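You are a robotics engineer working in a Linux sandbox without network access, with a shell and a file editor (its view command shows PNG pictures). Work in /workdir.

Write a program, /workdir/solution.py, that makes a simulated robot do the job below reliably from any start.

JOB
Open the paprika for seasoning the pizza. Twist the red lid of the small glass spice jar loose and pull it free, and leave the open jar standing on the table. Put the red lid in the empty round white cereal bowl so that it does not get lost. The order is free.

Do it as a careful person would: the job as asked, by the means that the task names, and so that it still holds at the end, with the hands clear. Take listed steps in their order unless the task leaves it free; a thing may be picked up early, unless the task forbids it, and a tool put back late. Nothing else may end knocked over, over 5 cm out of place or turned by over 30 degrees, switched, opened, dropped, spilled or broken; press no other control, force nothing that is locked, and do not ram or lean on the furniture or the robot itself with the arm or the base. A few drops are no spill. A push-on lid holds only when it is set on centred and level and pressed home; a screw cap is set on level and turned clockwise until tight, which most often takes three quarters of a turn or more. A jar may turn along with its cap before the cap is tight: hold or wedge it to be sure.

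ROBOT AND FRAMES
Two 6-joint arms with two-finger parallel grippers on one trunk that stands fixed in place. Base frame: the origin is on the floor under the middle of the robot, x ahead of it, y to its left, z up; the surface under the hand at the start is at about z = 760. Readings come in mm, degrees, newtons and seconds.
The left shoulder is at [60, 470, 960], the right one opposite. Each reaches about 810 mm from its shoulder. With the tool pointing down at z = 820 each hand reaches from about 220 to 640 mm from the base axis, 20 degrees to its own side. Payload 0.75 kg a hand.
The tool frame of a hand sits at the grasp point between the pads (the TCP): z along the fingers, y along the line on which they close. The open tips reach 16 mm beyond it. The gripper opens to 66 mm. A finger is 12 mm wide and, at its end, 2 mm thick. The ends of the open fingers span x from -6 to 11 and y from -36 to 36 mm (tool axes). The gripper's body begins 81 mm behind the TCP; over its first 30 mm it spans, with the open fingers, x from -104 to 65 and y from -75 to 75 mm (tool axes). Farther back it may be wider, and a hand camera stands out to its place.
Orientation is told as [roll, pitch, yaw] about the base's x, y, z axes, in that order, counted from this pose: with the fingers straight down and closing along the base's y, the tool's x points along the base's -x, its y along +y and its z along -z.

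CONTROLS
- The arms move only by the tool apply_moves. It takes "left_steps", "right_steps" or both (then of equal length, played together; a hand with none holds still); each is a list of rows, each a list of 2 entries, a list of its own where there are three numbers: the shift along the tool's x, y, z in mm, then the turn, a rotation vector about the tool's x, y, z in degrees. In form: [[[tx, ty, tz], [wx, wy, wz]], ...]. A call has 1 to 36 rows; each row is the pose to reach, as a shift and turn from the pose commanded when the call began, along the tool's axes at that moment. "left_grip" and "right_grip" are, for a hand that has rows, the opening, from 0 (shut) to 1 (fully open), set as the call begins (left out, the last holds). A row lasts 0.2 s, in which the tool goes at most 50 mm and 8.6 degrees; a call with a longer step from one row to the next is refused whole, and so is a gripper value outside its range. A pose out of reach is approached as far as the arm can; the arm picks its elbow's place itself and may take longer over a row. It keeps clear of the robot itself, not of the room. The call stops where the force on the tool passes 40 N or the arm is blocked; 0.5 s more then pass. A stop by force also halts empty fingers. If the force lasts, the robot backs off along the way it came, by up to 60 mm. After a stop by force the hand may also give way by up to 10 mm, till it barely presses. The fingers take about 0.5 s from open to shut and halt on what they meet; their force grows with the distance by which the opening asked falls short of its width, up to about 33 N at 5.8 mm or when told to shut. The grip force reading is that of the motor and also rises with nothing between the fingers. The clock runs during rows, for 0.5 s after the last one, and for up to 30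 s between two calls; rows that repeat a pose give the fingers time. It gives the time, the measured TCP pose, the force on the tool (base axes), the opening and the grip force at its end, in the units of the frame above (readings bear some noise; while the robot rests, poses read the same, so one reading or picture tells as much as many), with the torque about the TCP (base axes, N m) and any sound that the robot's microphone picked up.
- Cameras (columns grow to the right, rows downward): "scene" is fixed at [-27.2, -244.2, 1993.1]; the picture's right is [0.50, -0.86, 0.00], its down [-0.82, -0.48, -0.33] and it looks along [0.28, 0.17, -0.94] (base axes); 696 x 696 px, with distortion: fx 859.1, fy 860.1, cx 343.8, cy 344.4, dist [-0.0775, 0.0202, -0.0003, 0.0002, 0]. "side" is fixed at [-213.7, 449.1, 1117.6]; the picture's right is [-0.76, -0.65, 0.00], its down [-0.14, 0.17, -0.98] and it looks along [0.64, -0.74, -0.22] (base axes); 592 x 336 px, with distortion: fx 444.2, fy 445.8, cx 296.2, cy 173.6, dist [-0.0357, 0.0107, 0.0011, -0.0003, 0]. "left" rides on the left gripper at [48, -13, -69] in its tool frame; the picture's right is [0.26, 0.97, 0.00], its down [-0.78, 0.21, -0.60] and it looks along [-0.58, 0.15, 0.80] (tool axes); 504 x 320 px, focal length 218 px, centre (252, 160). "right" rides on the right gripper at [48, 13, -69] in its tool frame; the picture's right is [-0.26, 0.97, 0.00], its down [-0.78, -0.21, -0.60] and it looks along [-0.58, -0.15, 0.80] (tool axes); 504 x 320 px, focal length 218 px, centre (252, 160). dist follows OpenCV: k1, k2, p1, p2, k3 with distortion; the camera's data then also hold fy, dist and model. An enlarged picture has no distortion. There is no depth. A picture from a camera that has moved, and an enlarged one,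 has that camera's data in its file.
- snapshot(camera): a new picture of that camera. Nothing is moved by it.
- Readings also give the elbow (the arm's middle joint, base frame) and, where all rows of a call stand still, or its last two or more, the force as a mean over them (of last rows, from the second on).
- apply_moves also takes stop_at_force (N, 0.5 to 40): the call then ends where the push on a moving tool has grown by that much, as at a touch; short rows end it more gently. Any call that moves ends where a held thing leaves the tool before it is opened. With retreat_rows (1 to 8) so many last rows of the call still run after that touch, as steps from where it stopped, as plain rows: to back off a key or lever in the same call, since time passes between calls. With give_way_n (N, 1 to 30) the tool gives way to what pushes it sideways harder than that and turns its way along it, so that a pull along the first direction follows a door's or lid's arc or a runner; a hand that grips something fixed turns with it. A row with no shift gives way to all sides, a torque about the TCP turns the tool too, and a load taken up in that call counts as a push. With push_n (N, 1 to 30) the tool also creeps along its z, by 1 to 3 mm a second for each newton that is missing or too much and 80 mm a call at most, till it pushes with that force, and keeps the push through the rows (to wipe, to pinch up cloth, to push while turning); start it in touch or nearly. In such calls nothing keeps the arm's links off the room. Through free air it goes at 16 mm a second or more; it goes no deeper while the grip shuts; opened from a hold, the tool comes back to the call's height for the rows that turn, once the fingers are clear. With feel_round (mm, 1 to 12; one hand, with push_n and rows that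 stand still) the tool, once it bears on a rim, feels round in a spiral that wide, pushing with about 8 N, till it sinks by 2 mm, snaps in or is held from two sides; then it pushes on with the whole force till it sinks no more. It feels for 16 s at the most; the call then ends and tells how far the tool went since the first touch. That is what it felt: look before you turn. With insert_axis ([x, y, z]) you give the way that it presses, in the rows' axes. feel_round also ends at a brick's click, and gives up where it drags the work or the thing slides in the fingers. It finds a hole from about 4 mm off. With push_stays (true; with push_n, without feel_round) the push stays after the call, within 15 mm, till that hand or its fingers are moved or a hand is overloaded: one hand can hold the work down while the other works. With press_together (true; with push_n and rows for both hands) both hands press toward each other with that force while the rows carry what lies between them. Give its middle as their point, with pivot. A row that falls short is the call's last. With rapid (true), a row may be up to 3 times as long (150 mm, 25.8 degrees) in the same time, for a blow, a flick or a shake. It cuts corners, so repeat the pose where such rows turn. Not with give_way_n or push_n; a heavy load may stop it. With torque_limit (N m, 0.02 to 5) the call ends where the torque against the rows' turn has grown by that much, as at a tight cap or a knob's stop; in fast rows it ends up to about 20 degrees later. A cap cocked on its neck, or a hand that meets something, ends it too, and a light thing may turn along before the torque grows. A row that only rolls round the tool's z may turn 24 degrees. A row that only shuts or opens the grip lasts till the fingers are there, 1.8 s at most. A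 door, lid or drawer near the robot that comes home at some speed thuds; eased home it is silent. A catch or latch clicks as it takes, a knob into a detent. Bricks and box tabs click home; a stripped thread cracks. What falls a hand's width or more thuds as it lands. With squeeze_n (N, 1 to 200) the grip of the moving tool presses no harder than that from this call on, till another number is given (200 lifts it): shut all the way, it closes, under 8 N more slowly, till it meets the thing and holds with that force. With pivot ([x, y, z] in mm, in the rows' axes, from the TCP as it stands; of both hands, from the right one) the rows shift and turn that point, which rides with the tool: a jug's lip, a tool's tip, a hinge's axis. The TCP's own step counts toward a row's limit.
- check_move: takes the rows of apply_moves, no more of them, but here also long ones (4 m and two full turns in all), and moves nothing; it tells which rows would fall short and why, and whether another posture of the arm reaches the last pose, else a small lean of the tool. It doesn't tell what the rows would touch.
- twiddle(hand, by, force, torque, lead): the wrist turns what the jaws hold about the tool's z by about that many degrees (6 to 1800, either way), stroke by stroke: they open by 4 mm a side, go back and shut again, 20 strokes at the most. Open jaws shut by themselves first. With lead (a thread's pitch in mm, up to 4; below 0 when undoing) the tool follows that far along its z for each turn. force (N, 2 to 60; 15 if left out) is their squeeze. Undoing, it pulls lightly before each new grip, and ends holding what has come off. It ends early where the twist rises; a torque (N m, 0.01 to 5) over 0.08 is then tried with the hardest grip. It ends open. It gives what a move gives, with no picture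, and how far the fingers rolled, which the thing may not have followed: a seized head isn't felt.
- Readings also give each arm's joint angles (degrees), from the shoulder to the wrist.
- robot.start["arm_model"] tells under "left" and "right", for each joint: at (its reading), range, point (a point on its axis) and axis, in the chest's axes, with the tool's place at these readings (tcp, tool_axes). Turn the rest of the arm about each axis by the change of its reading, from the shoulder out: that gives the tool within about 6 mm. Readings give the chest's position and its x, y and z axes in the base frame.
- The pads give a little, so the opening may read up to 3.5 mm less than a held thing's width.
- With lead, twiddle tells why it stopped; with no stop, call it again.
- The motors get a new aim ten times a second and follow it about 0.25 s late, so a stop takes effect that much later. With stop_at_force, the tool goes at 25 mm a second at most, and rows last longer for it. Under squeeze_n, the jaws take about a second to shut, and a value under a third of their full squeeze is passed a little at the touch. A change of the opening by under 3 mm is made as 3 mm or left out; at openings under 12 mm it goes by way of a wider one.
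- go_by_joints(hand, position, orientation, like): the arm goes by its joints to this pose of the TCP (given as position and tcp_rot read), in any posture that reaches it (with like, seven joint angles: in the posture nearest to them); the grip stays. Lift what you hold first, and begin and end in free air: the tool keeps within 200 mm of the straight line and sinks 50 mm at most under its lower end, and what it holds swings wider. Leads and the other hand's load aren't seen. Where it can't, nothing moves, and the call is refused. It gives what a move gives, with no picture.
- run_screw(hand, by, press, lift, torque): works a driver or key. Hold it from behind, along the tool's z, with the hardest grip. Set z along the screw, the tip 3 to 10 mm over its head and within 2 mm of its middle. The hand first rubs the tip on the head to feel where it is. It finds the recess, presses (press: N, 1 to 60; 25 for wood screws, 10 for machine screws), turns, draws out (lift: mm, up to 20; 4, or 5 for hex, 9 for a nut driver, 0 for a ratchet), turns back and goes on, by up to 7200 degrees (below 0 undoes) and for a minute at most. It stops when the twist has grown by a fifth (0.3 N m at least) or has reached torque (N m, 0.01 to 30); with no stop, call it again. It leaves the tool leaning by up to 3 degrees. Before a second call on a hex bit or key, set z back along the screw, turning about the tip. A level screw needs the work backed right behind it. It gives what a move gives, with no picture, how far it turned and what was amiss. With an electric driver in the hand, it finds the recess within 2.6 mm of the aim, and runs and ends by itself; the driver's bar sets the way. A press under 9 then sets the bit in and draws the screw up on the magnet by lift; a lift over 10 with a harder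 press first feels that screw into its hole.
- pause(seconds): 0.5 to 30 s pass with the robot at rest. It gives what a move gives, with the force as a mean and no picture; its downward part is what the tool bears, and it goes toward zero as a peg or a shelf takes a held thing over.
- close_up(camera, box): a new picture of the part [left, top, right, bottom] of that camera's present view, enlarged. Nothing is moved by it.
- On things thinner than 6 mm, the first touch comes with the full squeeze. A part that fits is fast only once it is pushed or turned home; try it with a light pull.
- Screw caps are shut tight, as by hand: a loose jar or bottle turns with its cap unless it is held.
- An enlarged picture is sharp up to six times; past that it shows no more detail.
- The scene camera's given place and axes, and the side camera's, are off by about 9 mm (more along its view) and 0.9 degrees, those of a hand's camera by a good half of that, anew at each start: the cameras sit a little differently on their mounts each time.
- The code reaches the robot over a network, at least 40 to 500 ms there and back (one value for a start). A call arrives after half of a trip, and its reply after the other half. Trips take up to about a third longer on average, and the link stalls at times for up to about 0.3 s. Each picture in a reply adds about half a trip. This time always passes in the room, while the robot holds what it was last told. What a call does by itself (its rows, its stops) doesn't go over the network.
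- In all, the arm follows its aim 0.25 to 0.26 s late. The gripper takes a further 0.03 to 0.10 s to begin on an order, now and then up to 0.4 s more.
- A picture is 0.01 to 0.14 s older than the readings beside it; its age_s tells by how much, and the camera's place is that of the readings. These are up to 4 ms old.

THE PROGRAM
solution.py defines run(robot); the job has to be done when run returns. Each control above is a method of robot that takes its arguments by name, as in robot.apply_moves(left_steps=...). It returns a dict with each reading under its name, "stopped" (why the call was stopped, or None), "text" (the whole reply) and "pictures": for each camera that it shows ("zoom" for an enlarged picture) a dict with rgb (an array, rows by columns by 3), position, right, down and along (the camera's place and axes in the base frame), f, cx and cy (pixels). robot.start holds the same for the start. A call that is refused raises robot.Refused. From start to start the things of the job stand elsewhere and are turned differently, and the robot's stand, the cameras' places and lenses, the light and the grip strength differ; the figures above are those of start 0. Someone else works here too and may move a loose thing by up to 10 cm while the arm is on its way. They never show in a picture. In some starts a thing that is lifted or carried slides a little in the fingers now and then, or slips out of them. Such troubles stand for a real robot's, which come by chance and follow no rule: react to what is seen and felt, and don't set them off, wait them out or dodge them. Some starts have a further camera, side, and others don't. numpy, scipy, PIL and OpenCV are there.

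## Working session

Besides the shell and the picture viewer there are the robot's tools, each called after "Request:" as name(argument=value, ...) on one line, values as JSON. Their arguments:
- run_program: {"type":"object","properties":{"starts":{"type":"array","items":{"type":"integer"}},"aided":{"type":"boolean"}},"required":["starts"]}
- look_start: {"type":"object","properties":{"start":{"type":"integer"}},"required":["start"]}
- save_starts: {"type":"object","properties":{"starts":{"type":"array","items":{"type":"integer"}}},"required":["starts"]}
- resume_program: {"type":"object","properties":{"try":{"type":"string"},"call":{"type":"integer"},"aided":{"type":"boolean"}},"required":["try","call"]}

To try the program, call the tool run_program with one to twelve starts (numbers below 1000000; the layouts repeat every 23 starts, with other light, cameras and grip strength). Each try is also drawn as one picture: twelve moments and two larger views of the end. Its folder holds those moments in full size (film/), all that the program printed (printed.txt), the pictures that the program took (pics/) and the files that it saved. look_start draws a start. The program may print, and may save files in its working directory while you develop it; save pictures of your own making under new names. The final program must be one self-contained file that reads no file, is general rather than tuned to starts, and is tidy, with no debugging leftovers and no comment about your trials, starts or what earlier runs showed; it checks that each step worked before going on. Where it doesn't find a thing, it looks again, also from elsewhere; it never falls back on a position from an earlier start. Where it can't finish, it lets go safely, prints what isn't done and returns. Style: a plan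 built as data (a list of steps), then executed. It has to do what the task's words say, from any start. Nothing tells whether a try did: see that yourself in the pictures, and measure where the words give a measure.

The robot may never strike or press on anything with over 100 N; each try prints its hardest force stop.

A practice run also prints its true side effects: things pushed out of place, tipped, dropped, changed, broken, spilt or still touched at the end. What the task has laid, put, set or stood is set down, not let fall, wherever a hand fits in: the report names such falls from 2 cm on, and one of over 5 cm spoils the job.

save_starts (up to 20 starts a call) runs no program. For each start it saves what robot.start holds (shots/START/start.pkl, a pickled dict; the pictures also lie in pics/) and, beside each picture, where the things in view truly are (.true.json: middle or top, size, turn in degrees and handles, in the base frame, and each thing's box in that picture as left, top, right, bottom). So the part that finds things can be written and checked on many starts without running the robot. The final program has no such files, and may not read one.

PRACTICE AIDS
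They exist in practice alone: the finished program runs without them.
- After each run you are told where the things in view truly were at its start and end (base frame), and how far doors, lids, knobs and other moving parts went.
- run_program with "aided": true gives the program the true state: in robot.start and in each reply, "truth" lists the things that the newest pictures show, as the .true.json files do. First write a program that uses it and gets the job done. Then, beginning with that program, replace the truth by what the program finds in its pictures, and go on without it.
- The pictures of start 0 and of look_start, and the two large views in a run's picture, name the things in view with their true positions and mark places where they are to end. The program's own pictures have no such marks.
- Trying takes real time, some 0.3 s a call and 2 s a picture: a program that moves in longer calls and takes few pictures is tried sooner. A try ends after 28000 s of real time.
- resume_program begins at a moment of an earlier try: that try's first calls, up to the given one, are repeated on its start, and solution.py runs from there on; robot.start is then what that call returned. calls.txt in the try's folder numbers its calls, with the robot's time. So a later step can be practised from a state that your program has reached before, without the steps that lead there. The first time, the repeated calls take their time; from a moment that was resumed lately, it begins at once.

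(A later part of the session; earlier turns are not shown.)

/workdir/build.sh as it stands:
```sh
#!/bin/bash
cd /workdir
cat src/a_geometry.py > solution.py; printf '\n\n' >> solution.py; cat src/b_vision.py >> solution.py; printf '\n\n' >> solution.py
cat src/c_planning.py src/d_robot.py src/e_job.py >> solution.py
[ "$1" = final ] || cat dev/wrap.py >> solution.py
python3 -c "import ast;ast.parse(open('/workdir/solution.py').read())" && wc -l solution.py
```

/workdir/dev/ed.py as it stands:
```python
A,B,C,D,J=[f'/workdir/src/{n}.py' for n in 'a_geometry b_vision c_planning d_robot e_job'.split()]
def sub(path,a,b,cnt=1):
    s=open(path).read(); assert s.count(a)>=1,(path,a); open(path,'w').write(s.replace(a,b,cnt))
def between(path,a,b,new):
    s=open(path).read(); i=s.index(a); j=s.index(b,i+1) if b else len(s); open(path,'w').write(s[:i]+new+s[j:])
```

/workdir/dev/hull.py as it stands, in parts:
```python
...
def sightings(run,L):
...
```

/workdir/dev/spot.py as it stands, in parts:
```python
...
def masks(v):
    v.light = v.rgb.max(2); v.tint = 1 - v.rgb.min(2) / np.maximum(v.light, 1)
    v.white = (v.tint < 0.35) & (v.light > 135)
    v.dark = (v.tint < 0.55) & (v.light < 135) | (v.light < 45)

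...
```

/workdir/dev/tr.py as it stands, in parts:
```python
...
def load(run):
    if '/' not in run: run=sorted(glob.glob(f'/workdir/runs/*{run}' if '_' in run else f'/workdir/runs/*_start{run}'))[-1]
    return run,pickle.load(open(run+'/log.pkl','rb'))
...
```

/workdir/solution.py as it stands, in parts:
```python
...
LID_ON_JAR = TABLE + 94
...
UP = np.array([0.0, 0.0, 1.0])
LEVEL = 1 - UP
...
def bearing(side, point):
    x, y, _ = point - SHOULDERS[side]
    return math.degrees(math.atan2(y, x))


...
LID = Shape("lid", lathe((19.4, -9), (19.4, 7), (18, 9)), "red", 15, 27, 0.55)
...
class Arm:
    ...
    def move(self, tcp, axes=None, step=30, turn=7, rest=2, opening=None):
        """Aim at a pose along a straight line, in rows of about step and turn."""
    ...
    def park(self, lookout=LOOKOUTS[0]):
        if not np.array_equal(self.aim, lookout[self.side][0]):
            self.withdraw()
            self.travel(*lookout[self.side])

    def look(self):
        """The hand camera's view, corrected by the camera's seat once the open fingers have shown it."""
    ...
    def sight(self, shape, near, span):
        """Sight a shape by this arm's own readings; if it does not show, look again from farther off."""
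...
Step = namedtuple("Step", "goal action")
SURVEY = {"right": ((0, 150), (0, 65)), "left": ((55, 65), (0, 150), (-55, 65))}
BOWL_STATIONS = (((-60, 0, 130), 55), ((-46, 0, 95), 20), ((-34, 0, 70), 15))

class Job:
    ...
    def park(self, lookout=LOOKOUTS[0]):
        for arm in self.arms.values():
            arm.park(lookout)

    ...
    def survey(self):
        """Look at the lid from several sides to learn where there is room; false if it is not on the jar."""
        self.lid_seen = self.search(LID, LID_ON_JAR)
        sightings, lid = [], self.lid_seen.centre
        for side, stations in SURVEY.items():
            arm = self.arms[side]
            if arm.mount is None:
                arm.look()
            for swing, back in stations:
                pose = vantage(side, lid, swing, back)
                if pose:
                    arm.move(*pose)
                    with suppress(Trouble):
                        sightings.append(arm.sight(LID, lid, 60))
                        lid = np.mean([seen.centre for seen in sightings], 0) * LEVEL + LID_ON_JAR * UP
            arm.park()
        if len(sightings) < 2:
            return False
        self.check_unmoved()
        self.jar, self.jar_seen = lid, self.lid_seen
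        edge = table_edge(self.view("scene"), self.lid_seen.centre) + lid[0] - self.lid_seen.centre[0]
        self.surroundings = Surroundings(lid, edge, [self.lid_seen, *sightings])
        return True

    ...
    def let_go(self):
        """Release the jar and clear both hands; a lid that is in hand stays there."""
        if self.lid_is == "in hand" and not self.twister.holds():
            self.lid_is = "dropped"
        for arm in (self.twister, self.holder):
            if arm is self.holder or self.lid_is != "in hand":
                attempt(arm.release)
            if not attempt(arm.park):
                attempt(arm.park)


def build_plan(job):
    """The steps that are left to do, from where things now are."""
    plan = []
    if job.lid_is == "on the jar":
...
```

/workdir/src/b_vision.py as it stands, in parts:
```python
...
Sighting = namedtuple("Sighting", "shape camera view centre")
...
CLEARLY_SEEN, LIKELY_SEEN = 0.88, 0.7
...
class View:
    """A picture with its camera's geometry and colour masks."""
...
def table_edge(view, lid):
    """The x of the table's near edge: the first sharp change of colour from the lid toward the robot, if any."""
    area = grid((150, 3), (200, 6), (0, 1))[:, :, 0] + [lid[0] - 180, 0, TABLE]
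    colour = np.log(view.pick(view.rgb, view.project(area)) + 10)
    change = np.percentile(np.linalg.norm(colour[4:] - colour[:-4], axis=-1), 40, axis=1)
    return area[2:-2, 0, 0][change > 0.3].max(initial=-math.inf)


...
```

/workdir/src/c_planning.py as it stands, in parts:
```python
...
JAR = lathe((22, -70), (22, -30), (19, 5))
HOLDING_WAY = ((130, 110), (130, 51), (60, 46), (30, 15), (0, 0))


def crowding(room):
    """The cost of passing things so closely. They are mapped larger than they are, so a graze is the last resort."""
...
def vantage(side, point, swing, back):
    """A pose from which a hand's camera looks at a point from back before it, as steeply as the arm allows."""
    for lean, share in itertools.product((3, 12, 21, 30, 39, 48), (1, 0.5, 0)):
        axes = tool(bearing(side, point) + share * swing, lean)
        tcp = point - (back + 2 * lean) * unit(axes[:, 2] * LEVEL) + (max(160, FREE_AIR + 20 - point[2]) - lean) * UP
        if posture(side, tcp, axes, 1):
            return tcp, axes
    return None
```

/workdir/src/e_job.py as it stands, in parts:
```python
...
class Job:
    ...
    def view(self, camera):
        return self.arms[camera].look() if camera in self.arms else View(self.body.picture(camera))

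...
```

View /tmp/m.png

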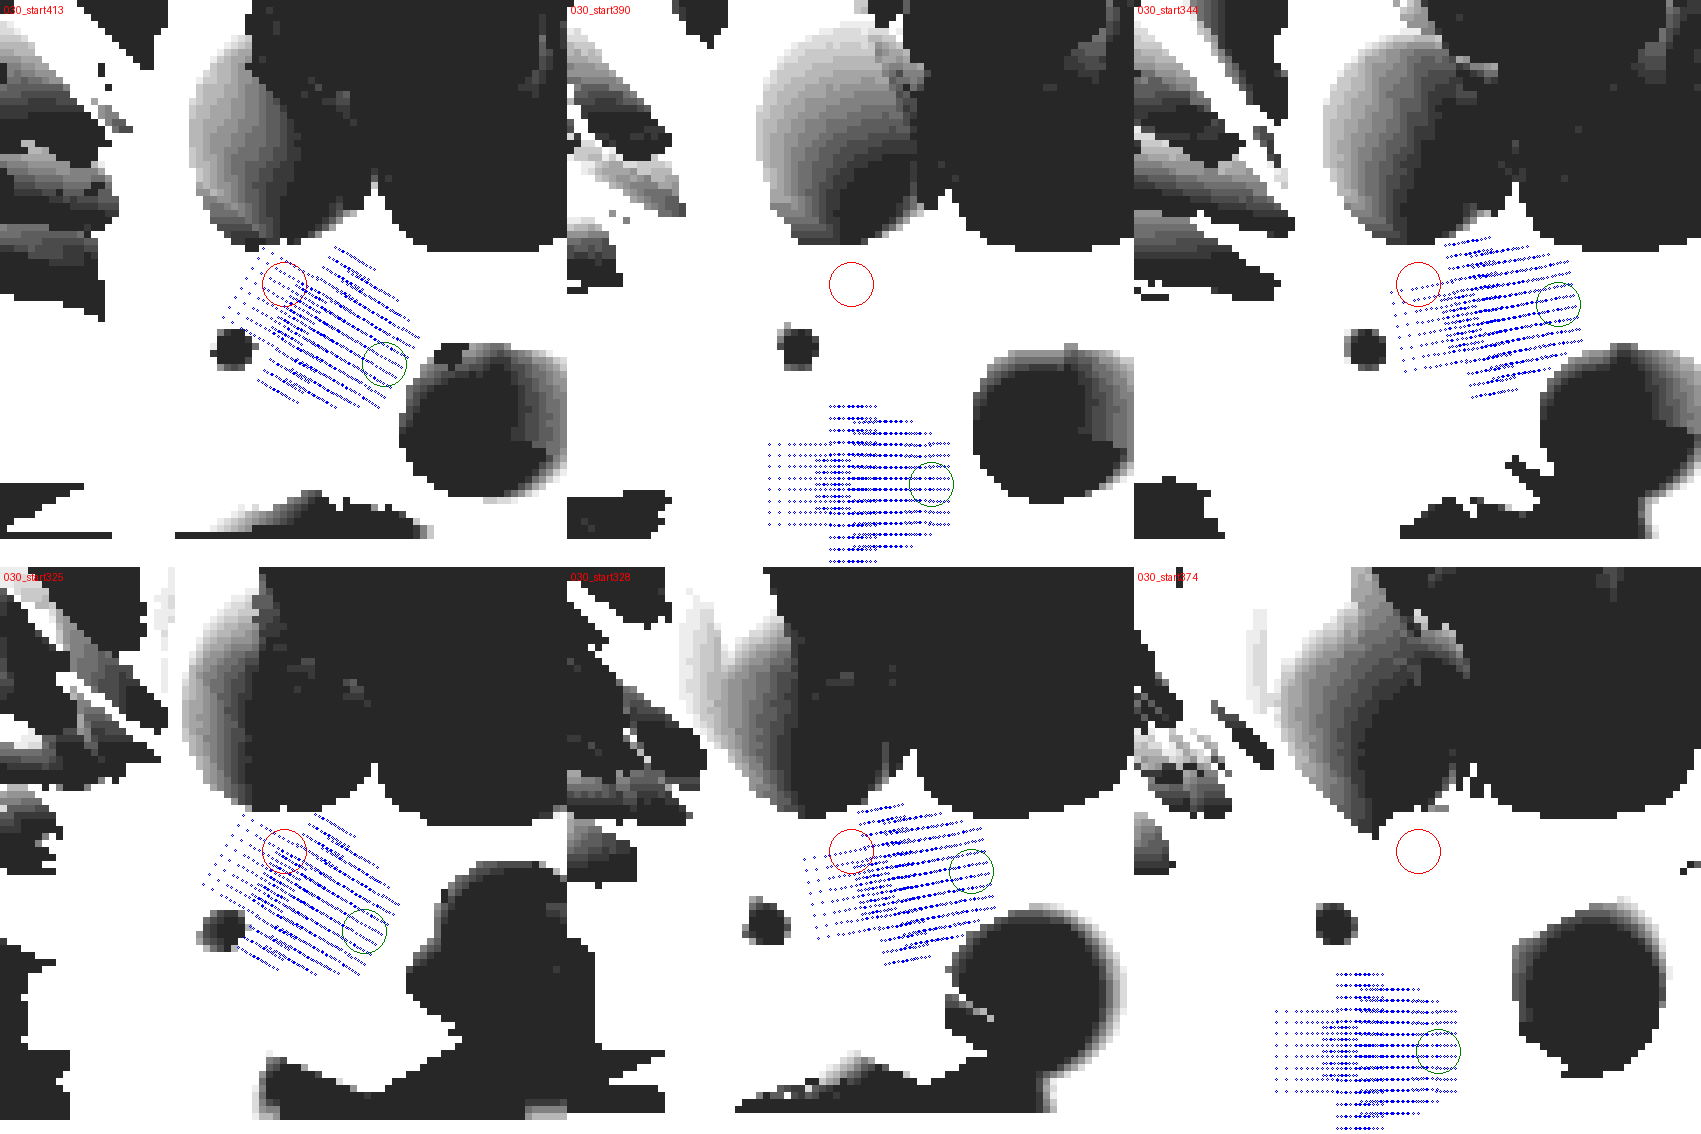

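```bash
cd /workdir && python3 - <<'EOF'
exec(open('/workdir/dev/ed.py').read())
sub(J,'''SURVEY = {"right": ((0, 150), (0, 65)), "left": ((55, 65), (0, 150), (-55, 65))}
''','')
sub(C,'''HOLDING_WAY = ((130, 110), (130, 51), (60, 46), (30, 15), (0, 0))
''','''HOLDING_WAY = ((130, 110), (130, 51), (60, 46), (30, 15), (0, 0))
SURVEY = {"right": ((0, 150), (0, 65)), "left": ((55, 65), (0, 150), (-55, 65))}
NEAR_REACH = 270
''')
sub(C,'''            return tcp, axes
    return None
''','''            return tcp, axes
    return None


def survey_poses(side, lid):
    """Vantages around the lid; the last looks straight ahead from close to the robot, over the table's edge."""
    stations = [*SURVEY[side], (-bearing(side, lid), lid[0] - NEAR_REACH)]
    return filter(None, [vantage(side, lid, swing, back) for swing, back in stations])
''')
between(J,'        for side, stations in SURVEY.items():','        if len(sightings) < 2:','''        for arm in (self.twister, self.holder):
            if arm.mount is None:
                arm.look()
            for pose in survey_poses(arm.side, lid):
                arm.move(*pose)
                with suppress(Trouble):
                    sightings.append(arm.sight(LID, lid, 60))
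                    lid = np.mean([seen.centre for seen in sightings], 0) * LEVEL + LID_ON_JAR * UP
            arm.park()
''')
EOF
cat > dev/onlysurvey.py <<'EOF'

# ---- development: survey only
build_plan = lambda job: []
EOF
./build.sh && cat dev/onlysurvey.py >> solution.py; tail -c 300 src/c_planning.py | cat -A | tail -5
```

```text
1006 solution.py
    """Vantages around the lid; the last looks straight ahead from close to the robot, over the table's edge."""$
    stations = [*SURVEY[side], (-bearing(side, lid), lid[0] - NEAR_REACH)]$
    return filter(None, [vantage(side, lid, swing, back) for swing, back in stations])$
$
$
```

Request:
run_program(starts=[413,325,344,328,367,351,321,298,282], aided=true)

```text
start 413: the program ran to its end; ended at 47 s after 34 calls; force stops 0; side effects: none; picture: runs/031_start413/film.png
truly, at the start (base frame, mm): spice jar middle [487.0, 172.0, 810.0], turned -149.0 degrees; lid middle [487.0, 172.0, 854.0], turned -149.0 degrees; small bowl middle [353.0, -31.0, 794.0], turned -132.0 degrees; salt shaker middle [420.0, 220.0, 804.0], turned -90.0 degrees; mozzarella piece middle [582.0, -45.0, 794.0], turned -80.0 degrees; mozzarella piece middle [584.0, -69.0, 795.0], turned -87.0 degrees; mozzarella crumb middle [577.0, -20.0, 772.0], turned -82.0 degrees; mozzarella piece middle [603.0, -42.0, 791.0], turned -92.0 degrees; mozzarella piece middle [599.0, -15.0, 790.0], turned -100.0 degrees; mozzarella piece middle [614.0, -92.0, 805.0], turned -89.0 degrees; mozzarella piece middle [597.0, -85.0, 784.0], turned -98.0 degrees; mozzarella piece middle [621.0, -63.0, 801.0], turned -56.0 degrees; mozzarella piece middle [597.0, -61.0, 778.0], turned -88.0 degrees; flowered plate middle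 [636.0, 167.0, 769.0], turned -90.0 degrees; mozzarella piece middle [613.0, -35.0, 778.0], turned -104.0 degrees; square bowl middle [634.0, -35.0, 804.0], turned -90.0 degrees
truly, at the end (base frame, mm): spice jar middle [487.0, 172.0, 810.0], turned -149.0 degrees; lid middle [487.0, 172.0, 854.0], turned -149.0 degrees; small bowl middle [353.0, -31.0, 794.0], turned -132.0 degrees; salt shaker middle [420.0, 220.0, 804.0], turned -90.0 degrees; pastry brush middle [520.0, 530.0, 766.0], turned -85.0 degrees; wooden spoon middle [600.0, 500.0, 768.0], turned -94.0 degrees
Done: the open jar stands on the table and its lid lies in the bowl.

start 325: the program ran to its end; ended at 47 s after 34 calls; force stops 0; side effects: none; picture: runs/031_start325/film.png
truly, at the start (base frame, mm): spice jar middle [499.0, 116.0, 810.0], turned 46.0 degrees; lid middle [499.0, 116.0, 854.0], turned 46.0 degrees; small bowl middle [408.0, -110.0, 794.0], turned -126.0 degrees; salt shaker middle [420.0, 170.0, 804.0], turned -90.0 degrees; mozzarella piece middle [582.0, -94.0, 794.0], turned -80.0 degrees; mozzarella piece middle [584.0, -119.0, 795.0], turned -87.0 degrees; mozzarella crumb middle [577.0, -70.0, 772.0], turned -82.0 degrees; mozzarella piece middle [614.0, -142.0, 805.0], turned -89.0 degrees; mozzarella piece middle [603.0, -92.0, 791.0], turned -92.0 degrees; mozzarella piece middle [597.0, -135.0, 784.0], turned -98.0 degrees; mozzarella piece middle [599.0, -64.0, 790.0], turned -100.0 degrees; mozzarella piece middle [597.0, -111.0, 778.0], turned -88.0 degrees; mozzarella piece middle [621.0, -113.0, 801.0], turned -56.0 degrees; mozzarella piece middle [613.0, -85.0, 778.0], turned -104.0 degrees; square bowl middle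 [634.0, -85.0, 804.0], turned -90.0 degrees; mozzarella piece middle [628.0, -113.0, 786.0], turned -84.0 degrees
truly, at the end (base frame, mm): spice jar middle [499.0, 116.0, 810.0], turned 46.0 degrees; lid middle [499.0, 116.0, 854.0], turned 46.0 degrees; small bowl middle [408.0, -110.0, 794.0], turned -126.0 degrees; salt shaker middle [420.0, 170.0, 804.0], turned -90.0 degrees; pastry brush middle [520.0, 480.0, 766.0], turned -85.0 degrees; wooden spoon middle [600.0, 450.0, 768.0], turned -94.0 degrees; mozzarella piece middle [584.0, -119.0, 795.0], turned -87.0 degrees; mozzarella piece middle [614.0, -142.0, 805.0], turned -89.0 degrees; mozzarella piece middle [597.0, -135.0, 784.0], turned -98.0 degrees
Done: the open jar stands on the table and its lid lies in the bowl.

start 344: the program ran to its end; ended at 56 s after 34 calls; force stops 0; side effects: none; picture: runs/031_start344/film.png
truly, at the start (base frame, mm): spice jar middle [487.0, 172.0, 810.0], turned -149.0 degrees; lid middle [487.0, 172.0, 854.0], turned -149.0 degrees; small bowl middle [353.0, -31.0, 794.0], turned -132.0 degrees; salt shaker middle [420.0, 220.0, 804.0], turned -90.0 degrees; mozzarella piece middle [584.0, -69.0, 795.0], turned -87.0 degrees; mozzarella piece middle [582.0, -45.0, 794.0], turned -80.0 degrees; mozzarella piece middle [614.0, -92.0, 805.0], turned -89.0 degrees; mozzarella crumb middle [577.0, -20.0, 772.0], turned -82.0 degrees; mozzarella piece middle [597.0, -85.0, 784.0], turned -98.0 degrees; mozzarella piece middle [603.0, -42.0, 791.0], turned -92.0 degrees; mozzarella piece middle [621.0, -63.0, 801.0], turned -56.0 degrees; mozzarella piece middle [597.0, -61.0, 778.0], turned -88.0 degrees; pastry brush middle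 [520.0, 530.0, 766.0], turned -85.0 degrees; mozzarella piece middle [599.0, -15.0, 790.0], turned -100.0 degrees; mozzarella piece middle [625.0, -89.0, 785.0], turned -95.0 degrees; mozzarella piece middle [613.0, -35.0, 778.0], turned -104.0 degrees
truly, at the end (base frame, mm): spice jar middle [487.0, 172.0, 810.0], turned -149.0 degrees; lid middle [487.0, 172.0, 854.0], turned -149.0 degrees; small bowl middle [353.0, -31.0, 794.0], turned -132.0 degrees; salt shaker middle [420.0, 220.0, 804.0], turned -90.0 degrees; pastry brush middle [520.0, 530.0, 766.0], turned -85.0 degrees; wooden spoon middle [600.0, 500.0, 768.0], turned -94.0 degrees
Done: the open jar stands on the table and its lid lies in the bowl.

start 328: the program ran to its end; ended at 47 s after 34 calls; force stops 0; side effects: none; picture: runs/031_start328/film.png
truly, at the start (base frame, mm): spice jar middle [490.0, 134.0, 810.0], turned 88.0 degrees; lid middle [490.0, 134.0, 854.0], turned 88.0 degrees; small bowl middle [350.0, -36.0, 794.0], turned 20.0 degrees; salt shaker middle [420.0, 220.0, 804.0], turned -90.0 degrees; flowered plate middle [636.0, 168.0, 769.0], turned -90.0 degrees; mozzarella piece middle [582.0, -44.0, 794.0], turned -80.0 degrees; mozzarella piece middle [584.0, -69.0, 795.0], turned -87.0 degrees; mozzarella crumb middle [577.0, -20.0, 772.0], turned -82.0 degrees; mozzarella piece middle [599.0, -14.0, 790.0], turned -100.0 degrees; mozzarella piece middle [614.0, -92.0, 805.0], turned -89.0 degrees; mozzarella piece middle [603.0, -42.0, 791.0], turned -92.0 degrees; mozzarella piece middle [597.0, -85.0, 784.0], turned -98.0 degrees; mozzarella piece middle [597.0, -61.0, 778.0], turned -88.0 degrees; mozzarella piece middle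 [621.0, -63.0, 801.0], turned -56.0 degrees; mozzarella crumb middle [639.0, 26.0, 773.0], turned -75.0 degrees; basil sprig middle [676.0, 84.0, 794.0], turned -89.0 degrees
truly, at the end (base frame, mm): spice jar middle [490.0, 134.0, 810.0], turned 88.0 degrees; lid middle [490.0, 134.0, 854.0], turned 88.0 degrees; small bowl middle [350.0, -36.0, 794.0], turned 20.0 degrees; salt shaker middle [420.0, 220.0, 804.0], turned -90.0 degrees; wooden spoon middle [600.0, 500.0, 768.0], turned -94.0 degrees
Done: the open jar stands on the table and its lid lies in the bowl.

start 367: the program ran to its end; ended at 48 s after 34 calls; force stops 0; side effects: none; picture: runs/031_start367/film.png
truly, at the start (base frame, mm): spice jar middle [487.0, 172.0, 810.0], turned -149.0 degrees; lid middle [487.0, 172.0, 854.0], turned -149.0 degrees; small bowl middle [353.0, -31.0, 794.0], turned -132.0 degrees; mozzarella piece middle [582.0, -45.0, 794.0], turned -80.0 degrees; mozzarella piece middle [584.0, -69.0, 795.0], turned -87.0 degrees; mozzarella crumb middle [577.0, -20.0, 772.0], turned -82.0 degrees; mozzarella piece middle [614.0, -92.0, 805.0], turned -89.0 degrees; mozzarella piece middle [603.0, -42.0, 791.0], turned -92.0 degrees; mozzarella piece middle [597.0, -85.0, 784.0], turned -98.0 degrees; mozzarella piece middle [599.0, -15.0, 790.0], turned -100.0 degrees; mozzarella piece middle [597.0, -61.0, 778.0], turned -88.0 degrees; mozzarella piece middle [621.0, -63.0, 801.0], turned -56.0 degrees; mozzarella piece middle [613.0, -35.0, 778.0], turned -104.0 degrees; salt shaker middle [420.0, 220.0, 804.0], turned -90.0 degrees; square bowl middle [634.0, -35.0, 804.0], turned -90.0 degrees; mozzarella piece middle [628.0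, -63.0, 786.0], turned -84.0 degrees
truly, at the end (base frame, mm): spice jar middle [487.0, 172.0, 810.0], turned -149.0 degrees; lid middle [487.0, 172.0, 854.0], turned -149.0 degrees; small bowl middle [353.0, -31.0, 794.0], turned -132.0 degrees; salt shaker middle [420.0, 220.0, 804.0], turned -90.0 degrees; pastry brush middle [520.0, 530.0, 766.0], turned -85.0 degrees; wooden spoon middle [600.0, 500.0, 768.0], turned -94.0 degrees
Done: the open jar stands on the table and its lid lies in the bowl.

start 351: the program ran to its end; ended at 48 s after 34 calls; force stops 0; side effects: none; picture: runs/031_start351/film.png
truly, at the start (base frame, mm): spice jar middle [490.0, 134.0, 810.0], turned 88.0 degrees; lid middle [490.0, 134.0, 854.0], turned 88.0 degrees; small bowl middle [350.0, -36.0, 794.0], turned 20.0 degrees; salt shaker middle [420.0, 220.0, 804.0], turned -90.0 degrees; mozzarella piece middle [584.0, -69.0, 795.0], turned -87.0 degrees; mozzarella piece middle [582.0, -44.0, 794.0], turned -80.0 degrees; mozzarella piece middle [614.0, -92.0, 805.0], turned -89.0 degrees; mozzarella piece middle [597.0, -85.0, 784.0], turned -98.0 degrees; mozzarella crumb middle [577.0, -20.0, 772.0], turned -82.0 degrees; mozzarella piece middle [603.0, -42.0, 791.0], turned -92.0 degrees; mozzarella piece middle [597.0, -61.0, 778.0], turned -88.0 degrees; mozzarella piece middle [621.0, -63.0, 801.0], turned -56.0 degrees; mozzarella piece middle [599.0, -14.0, 790.0], turned -100.0 degrees; mozzarella piece middle [625.0, -89.0, 785.0], turned -95.0 degrees; mozzarella piece middle [638.0, -98.0, 798.0], turned -91.0 degrees; mozzarella piece middle [613.0, -35.0, 778.0], turned -104.0 degrees
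truly, at the end (base frame, mm): spice jar middle [490.0, 134.0, 810.0], turned 88.0 degrees; lid middle [490.0, 134.0, 854.0], turned 88.0 degrees; small bowl middle [350.0, -36.0, 794.0], turned 20.0 degrees; salt shaker middle [420.0, 220.0, 804.0], turned -90.0 degrees; wooden spoon middle [600.0, 500.0, 768.0], turned -94.0 degrees
Done: the open jar stands on the table and its lid lies in the bowl.

start 321: the program ran to its end; ended at 42 s after 34 calls; force stops 0; side effects: none; picture: runs/031_start321/film.png
truly, at the start (base frame, mm): spice jar middle [487.0, 172.0, 810.0], turned -149.0 degrees; lid middle [487.0, 172.0, 854.0], turned -149.0 degrees; small bowl middle [353.0, -31.0, 794.0], turned -132.0 degrees; salt shaker middle [420.0, 220.0, 804.0], turned -90.0 degrees; mozzarella piece middle [584.0, -69.0, 795.0], turned -87.0 degrees; mozzarella piece middle [582.0, -44.0, 794.0], turned -80.0 degrees; mozzarella piece middle [614.0, -92.0, 805.0], turned -89.0 degrees; mozzarella crumb middle [577.0, -20.0, 772.0], turned -82.0 degrees; mozzarella piece middle [597.0, -85.0, 784.0], turned -98.0 degrees; mozzarella piece middle [603.0, -42.0, 791.0], turned -92.0 degrees; mozzarella piece middle [621.0, -63.0, 801.0], turned -56.0 degrees; mozzarella piece middle [597.0, -61.0, 778.0], turned -88.0 degrees; mozzarella piece middle [599.0, -14.0, 790.0], turned -100.0 degrees; mozzarella piece middle [613.0, -35.0, 778.0], turned -104.0 degrees; mozzarella piece middle [625.0, -89.0, 785.0], turned -95.0 degrees; mozzarella piece middle [638.0, -98.0, 798.0], turned -91.0 degrees
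truly, at the end (base frame, mm): spice jar middle [487.0, 172.0, 810.0], turned -149.0 degrees; lid middle [487.0, 172.0, 854.0], turned -149.0 degrees; small bowl middle [353.0, -31.0, 794.0], turned -132.0 degrees; salt shaker middle [420.0, 220.0, 804.0], turned -90.0 degrees; pastry brush middle [520.0, 530.0, 766.0], turned -85.0 degrees; wooden spoon middle [600.0, 500.0, 768.0], turned -94.0 degrees
Done: the open jar stands on the table and its lid lies in the bowl.

start 298: the program ran to its end; ended at 48 s after 34 calls; force stops 0; side effects: none; picture: runs/031_start298/film.png
truly, at the start (base frame, mm): spice jar middle [487.0, 172.0, 810.0], turned -149.0 degrees; lid middle [487.0, 172.0, 854.0], turned -149.0 degrees; small bowl middle [353.0, -31.0, 794.0], turned -132.0 degrees; salt shaker middle [420.0, 220.0, 804.0], turned -90.0 degrees; mozzarella piece middle [582.0, -45.0, 794.0], turned -80.0 degrees; mozzarella piece middle [584.0, -69.0, 795.0], turned -87.0 degrees; mozzarella piece middle [614.0, -92.0, 805.0], turned -89.0 degrees; mozzarella piece middle [597.0, -85.0, 784.0], turned -98.0 degrees; mozzarella piece middle [603.0, -42.0, 791.0], turned -92.0 degrees; mozzarella piece middle [599.0, -15.0, 790.0], turned -100.0 degrees; mozzarella piece middle [621.0, -63.0, 801.0], turned -56.0 degrees; mozzarella piece middle [597.0, -61.0, 778.0], turned -88.0 degrees; mozzarella piece middle [613.0, -35.0, 778.0], turned -104.0 degrees; square bowl middle [634.0, -35.0, 804.0], turned -90.0 degrees
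truly, at the end (base frame, mm): spice jar middle [487.0, 172.0, 810.0], turned -149.0 degrees; lid middle [487.0, 172.0, 854.0], turned -149.0 degrees; small bowl middle [353.0, -31.0, 794.0], turned -132.0 degrees; salt shaker middle [420.0, 220.0, 804.0], turned -90.0 degrees; pastry brush middle [520.0, 530.0, 766.0], turned -85.0 degrees; wooden spoon middle [600.0, 500.0, 768.0], turned -94.0 degrees
Done: the open jar stands on the table and its lid lies in the bowl.

start 282: the program ran to its end; ended at 46 s after 34 calls; force stops 0; side effects: none; picture: runs/031_start282/film.png
truly, at the start (base frame, mm): spice jar middle [490.0, 134.0, 810.0], turned 88.0 degrees; lid middle [490.0, 134.0, 854.0], turned 88.0 degrees; small bowl middle [350.0, -36.0, 794.0], turned 20.0 degrees; salt shaker middle [420.0, 220.0, 804.0], turned -90.0 degrees; pastry brush middle [520.0, 530.0, 766.0], turned -85.0 degrees; mozzarella piece middle [582.0, -44.0, 794.0], turned -80.0 degrees; mozzarella piece middle [584.0, -69.0, 795.0], turned -87.0 degrees; mozzarella crumb middle [577.0, -20.0, 772.0], turned -82.0 degrees; wooden spoon middle [600.0, 500.0, 768.0], turned -94.0 degrees; flowered plate middle [636.0, 168.0, 769.0], turned -90.0 degrees; mozzarella piece middle [614.0, -92.0, 805.0], turned -89.0 degrees; mozzarella piece middle [597.0, -85.0, 784.0], turned -98.0 degrees; mozzarella piece middle [603.0, -42.0, 791.0], turned -92.0 degrees; mozzarella piece middle [597.0, -61.0, 778.0], turned -88.0 degrees; mozzarella piece middle [599.0, -14.0, 790.0], turned -100.0 degrees; mozzarella piece middle [621.0, -63.0, 801.0], turned -56.0 degrees
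truly, at the end (base frame, mm): spice jar middle [490.0, 134.0, 810.0], turned 88.0 degrees; lid middle [490.0, 134.0, 854.0], turned 88.0 degrees; small bowl middle [350.0, -36.0, 794.0], turned 20.0 degrees; salt shaker middle [420.0, 220.0, 804.0], turned -90.0 degrees; pastry brush middle [520.0, 530.0, 766.0], turned -85.0 degrees; wooden spoon middle [600.0, 500.0, 768.0], turned -94.0 degrees
Done: the open jar stands on the table and its lid lies in the bowl.
```

```bash
cd /workdir && python3 dev/plan.py 031_start413 031_start325 031_start344 031_start328 031_start367 031_start351 031_start321 031_start298 031_start282; python3 dev/tr.py 031_start344 | cut -c1-120 | grep -v park
```

```text
031_start413 lid (496,176,854) cost 254 (-160,-60,0) -80 (23.286425902741826, 45, 40, 60) holder room 14.0 carry 112
031_start325 lid (506,114,854) cost 120 (-140,-100,0) -60 (0.0, 38, 60, 60) holder room 35.0 carry 57
031_start344 lid (496,177,854) cost 221 (-20,-140,0) -80 (29.152015869760426, 45, 40, 40) holder room 9.8984375 carry 62
031_start328 lid (493,139,854) cost 191 (-180,-20,0) -90 (15.260668753446609, 45, 50, 60) holder room 14.0 carry 57
031_start367 lid (496,176,854) cost 303 (-40,-120,0) -90 (31.509273829537236, 45, 30, 50) holder room 7.0 carry 134
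031_start351 lid (494,138,854) cost 120 (-180,-20,0) -80 (15.113802629896057, 45, 50, 60) holder room 28.0 carry 42
031_start321 lid (495,177,854) cost 202 (-180,-80,0) -80 (10.769587484168454, 38, 50, 60) holder room 28.0 carry 124
031_start298 lid (495,176,854) cost 178 (-200,-60,0) -100 (13.126806564895588, 38, 50, 60) holder room 28.859375 carry 98
031_start282 lid (493,139,854) cost 126 (-200,-20,0) -90 (13.42203046795342, 38, 50, 60) holder room 35.0 carry 47
/workdir/runs/031_start344 35
0   T: jar(487,172,810)y-149t0 lid(487,172,854)y-149t0
3 look_around.search.find.view  spot bowl (360,-39,828) q1.00
4 look_around.survey.search.find.view  spot lid (495,165,854) q1.00
6 look_around.survey.look  mount q0.98
7 look_around.survey r (387,4,998) e(0,-3,5) F(-11,-18,-7) g66.1
9 look_around.survey.sight.look  lid (494,179,868) q0.85
10 look_around.survey r (415,45,980) e(1,-2,5) F(3,4,5) g66.1
12 look_around.survey.sight.look  lid (491,178,869) q0.83
13 look_around.survey r (355,-40,990) e(0,1,-12) F(8,10,-2) g66.1
15 look_around.survey.sight.look  lid (498,175,869) q0.92
18 look_around.survey.look  mount q1.00
19 look_around.survey l (428,154,1013) e(1,3,2) F(0,0,3) g66.1
21 look_around.survey.sight.look  lid (498,180,847) q0.92
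22 look_around.survey l (366,265,1007) e(1,-0,-4) F(11,-9,3) g66.1
24 look_around.survey.sight.look  lid (492,175,844) q0.94
25 look_around.survey l (491,249,1013) e(-2,0,2) F(-17,8,-6) g66.1
27 look_around.survey.sight.look  lid (488,182,845) q0.92
28 look_around.survey l (266,175,1005) e(2,-2,-6) F(8,-12,2) g66.1
30 look_around.survey.sight.look  lid (509,169,850) q1.00
32 look_around.survey.check_unmoved.view  spot lid (495,165,854) q1.00
33 look_around.survey.check_unmoved.view  spot bowl (360,-39,828) q1.00
```

View /tmp/m.png

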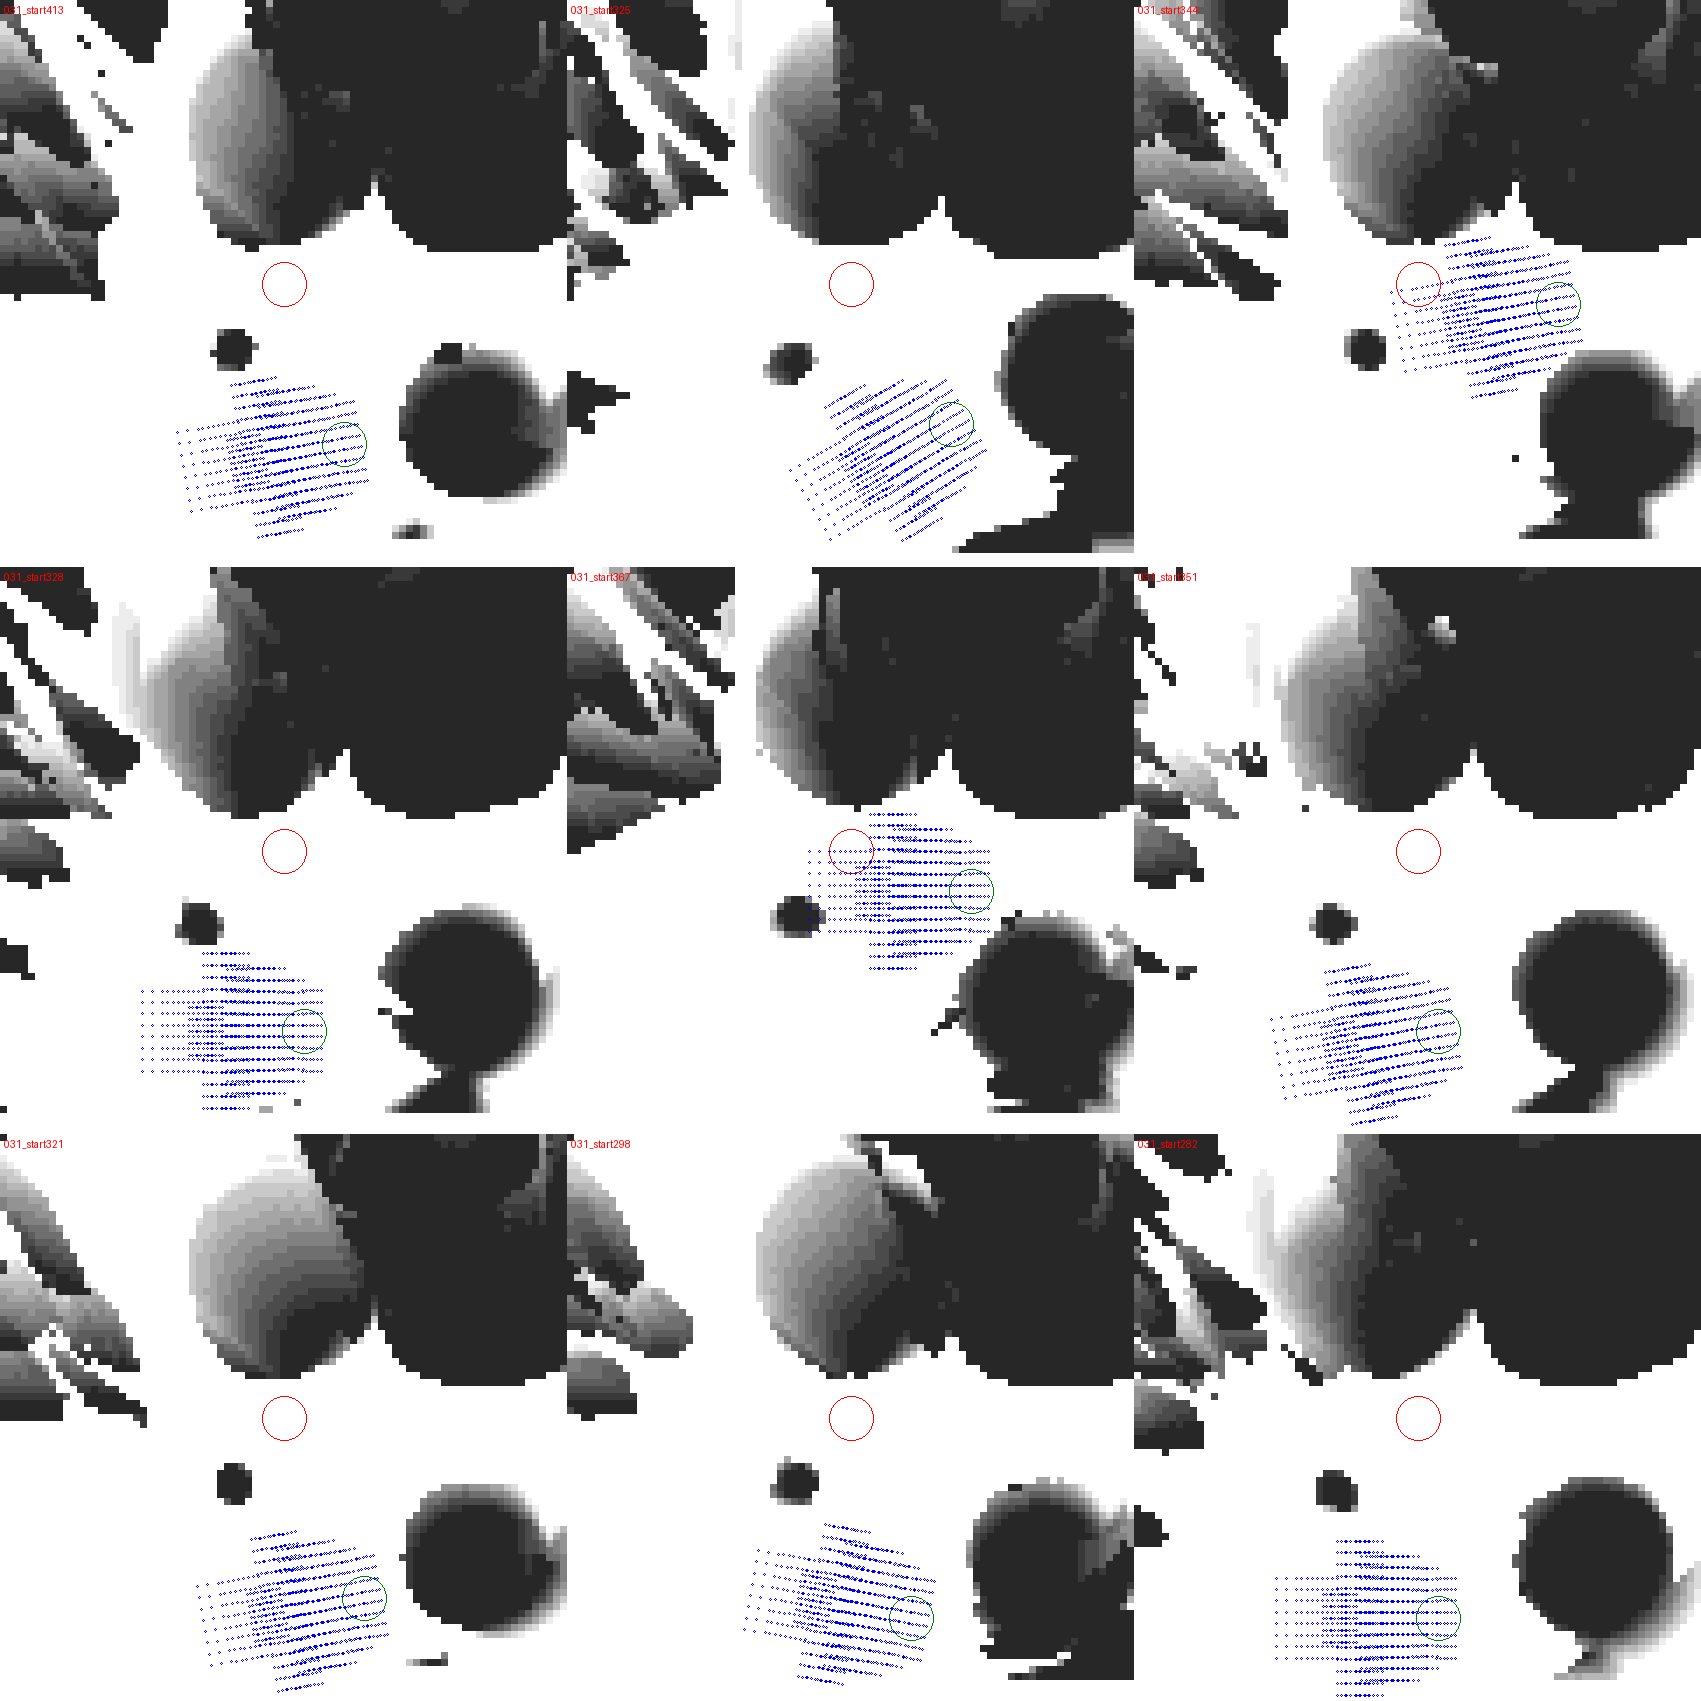

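```bash
cd /workdir && cat > dev/remap.py <<'EOF'
"""rebuild the survey's sightings from a run's log and pictures"""
import sys,json,os; sys.path.insert(0,'/workdir/dev')
from plan import *
from PIL import Image
def sightings(run):
    run,L=load(run); files=sorted(f for f in os.listdir(run+'/pics') if f.endswith('.png'))
    snaps=[l for l in L if l[0]=='snapshot']; files=[f for f in files if not f.startswith('000')]
    out=[]; first=None; scene=None
    for f,(n,k,r,who,notes) in zip(files,snaps):
        cam=k['camera']; assert cam in f,(cam,f)
        pic=dict(r['pictures'][cam]); pic['rgb']=np.array(Image.open(run+'/pics/'+f).convert('RGB'))
        if 'survey.search' in who and first is None:
            s=notes['spot'][-1]
            if s[2]>CLEARLY_SEEN: first=Sighting(LID,cam,View(pic),s[1])
        if who.endswith('survey.sight.look'):
            s=notes['fit_shape'][-1]
            if s[4]>LID.enough: V=View(pic); V.eye,V.axes=s[5],s[6]; out.append(Sighting(LID,cam,V,s[3]))
        if who.endswith('survey.view'): scene=View(pic); t=notes['choose_tactic'][0]; break
    lid=t[2]; edge=table_edge(scene,first.centre)+lid[0]-first.centre[0]
    return lid,edge,[first,*out],t
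if __name__=='__main__':
    lid,edge,S,t=sightings(sys.argv[1]); print(lid,edge)
    W=Image.new('RGB',(504*3,320*3))
    for i,s in enumerate(S):
        rgb=s.view.rgb.copy(); m=s.view.masks['wood']; rgb[m]=rgb[m]*.5+[0,70,0]
        im=Image.fromarray(np.uint8(rgb)); im.thumbnail((504,320)); W.paste(im,(504*(i%3),320*(i//3)))
    W.save('/tmp/m.png')
EOF
ls runs/031_start367/pics | head -8; python3 dev/remap.py 031_start367
```

```text
000_left.json
000_left.png
000_right.json
000_right.png
000_scene.json
000_scene.png
000_side.json
000_side.png
[495.96200227 175.63631814 854.        ] 234.96200227027703
```

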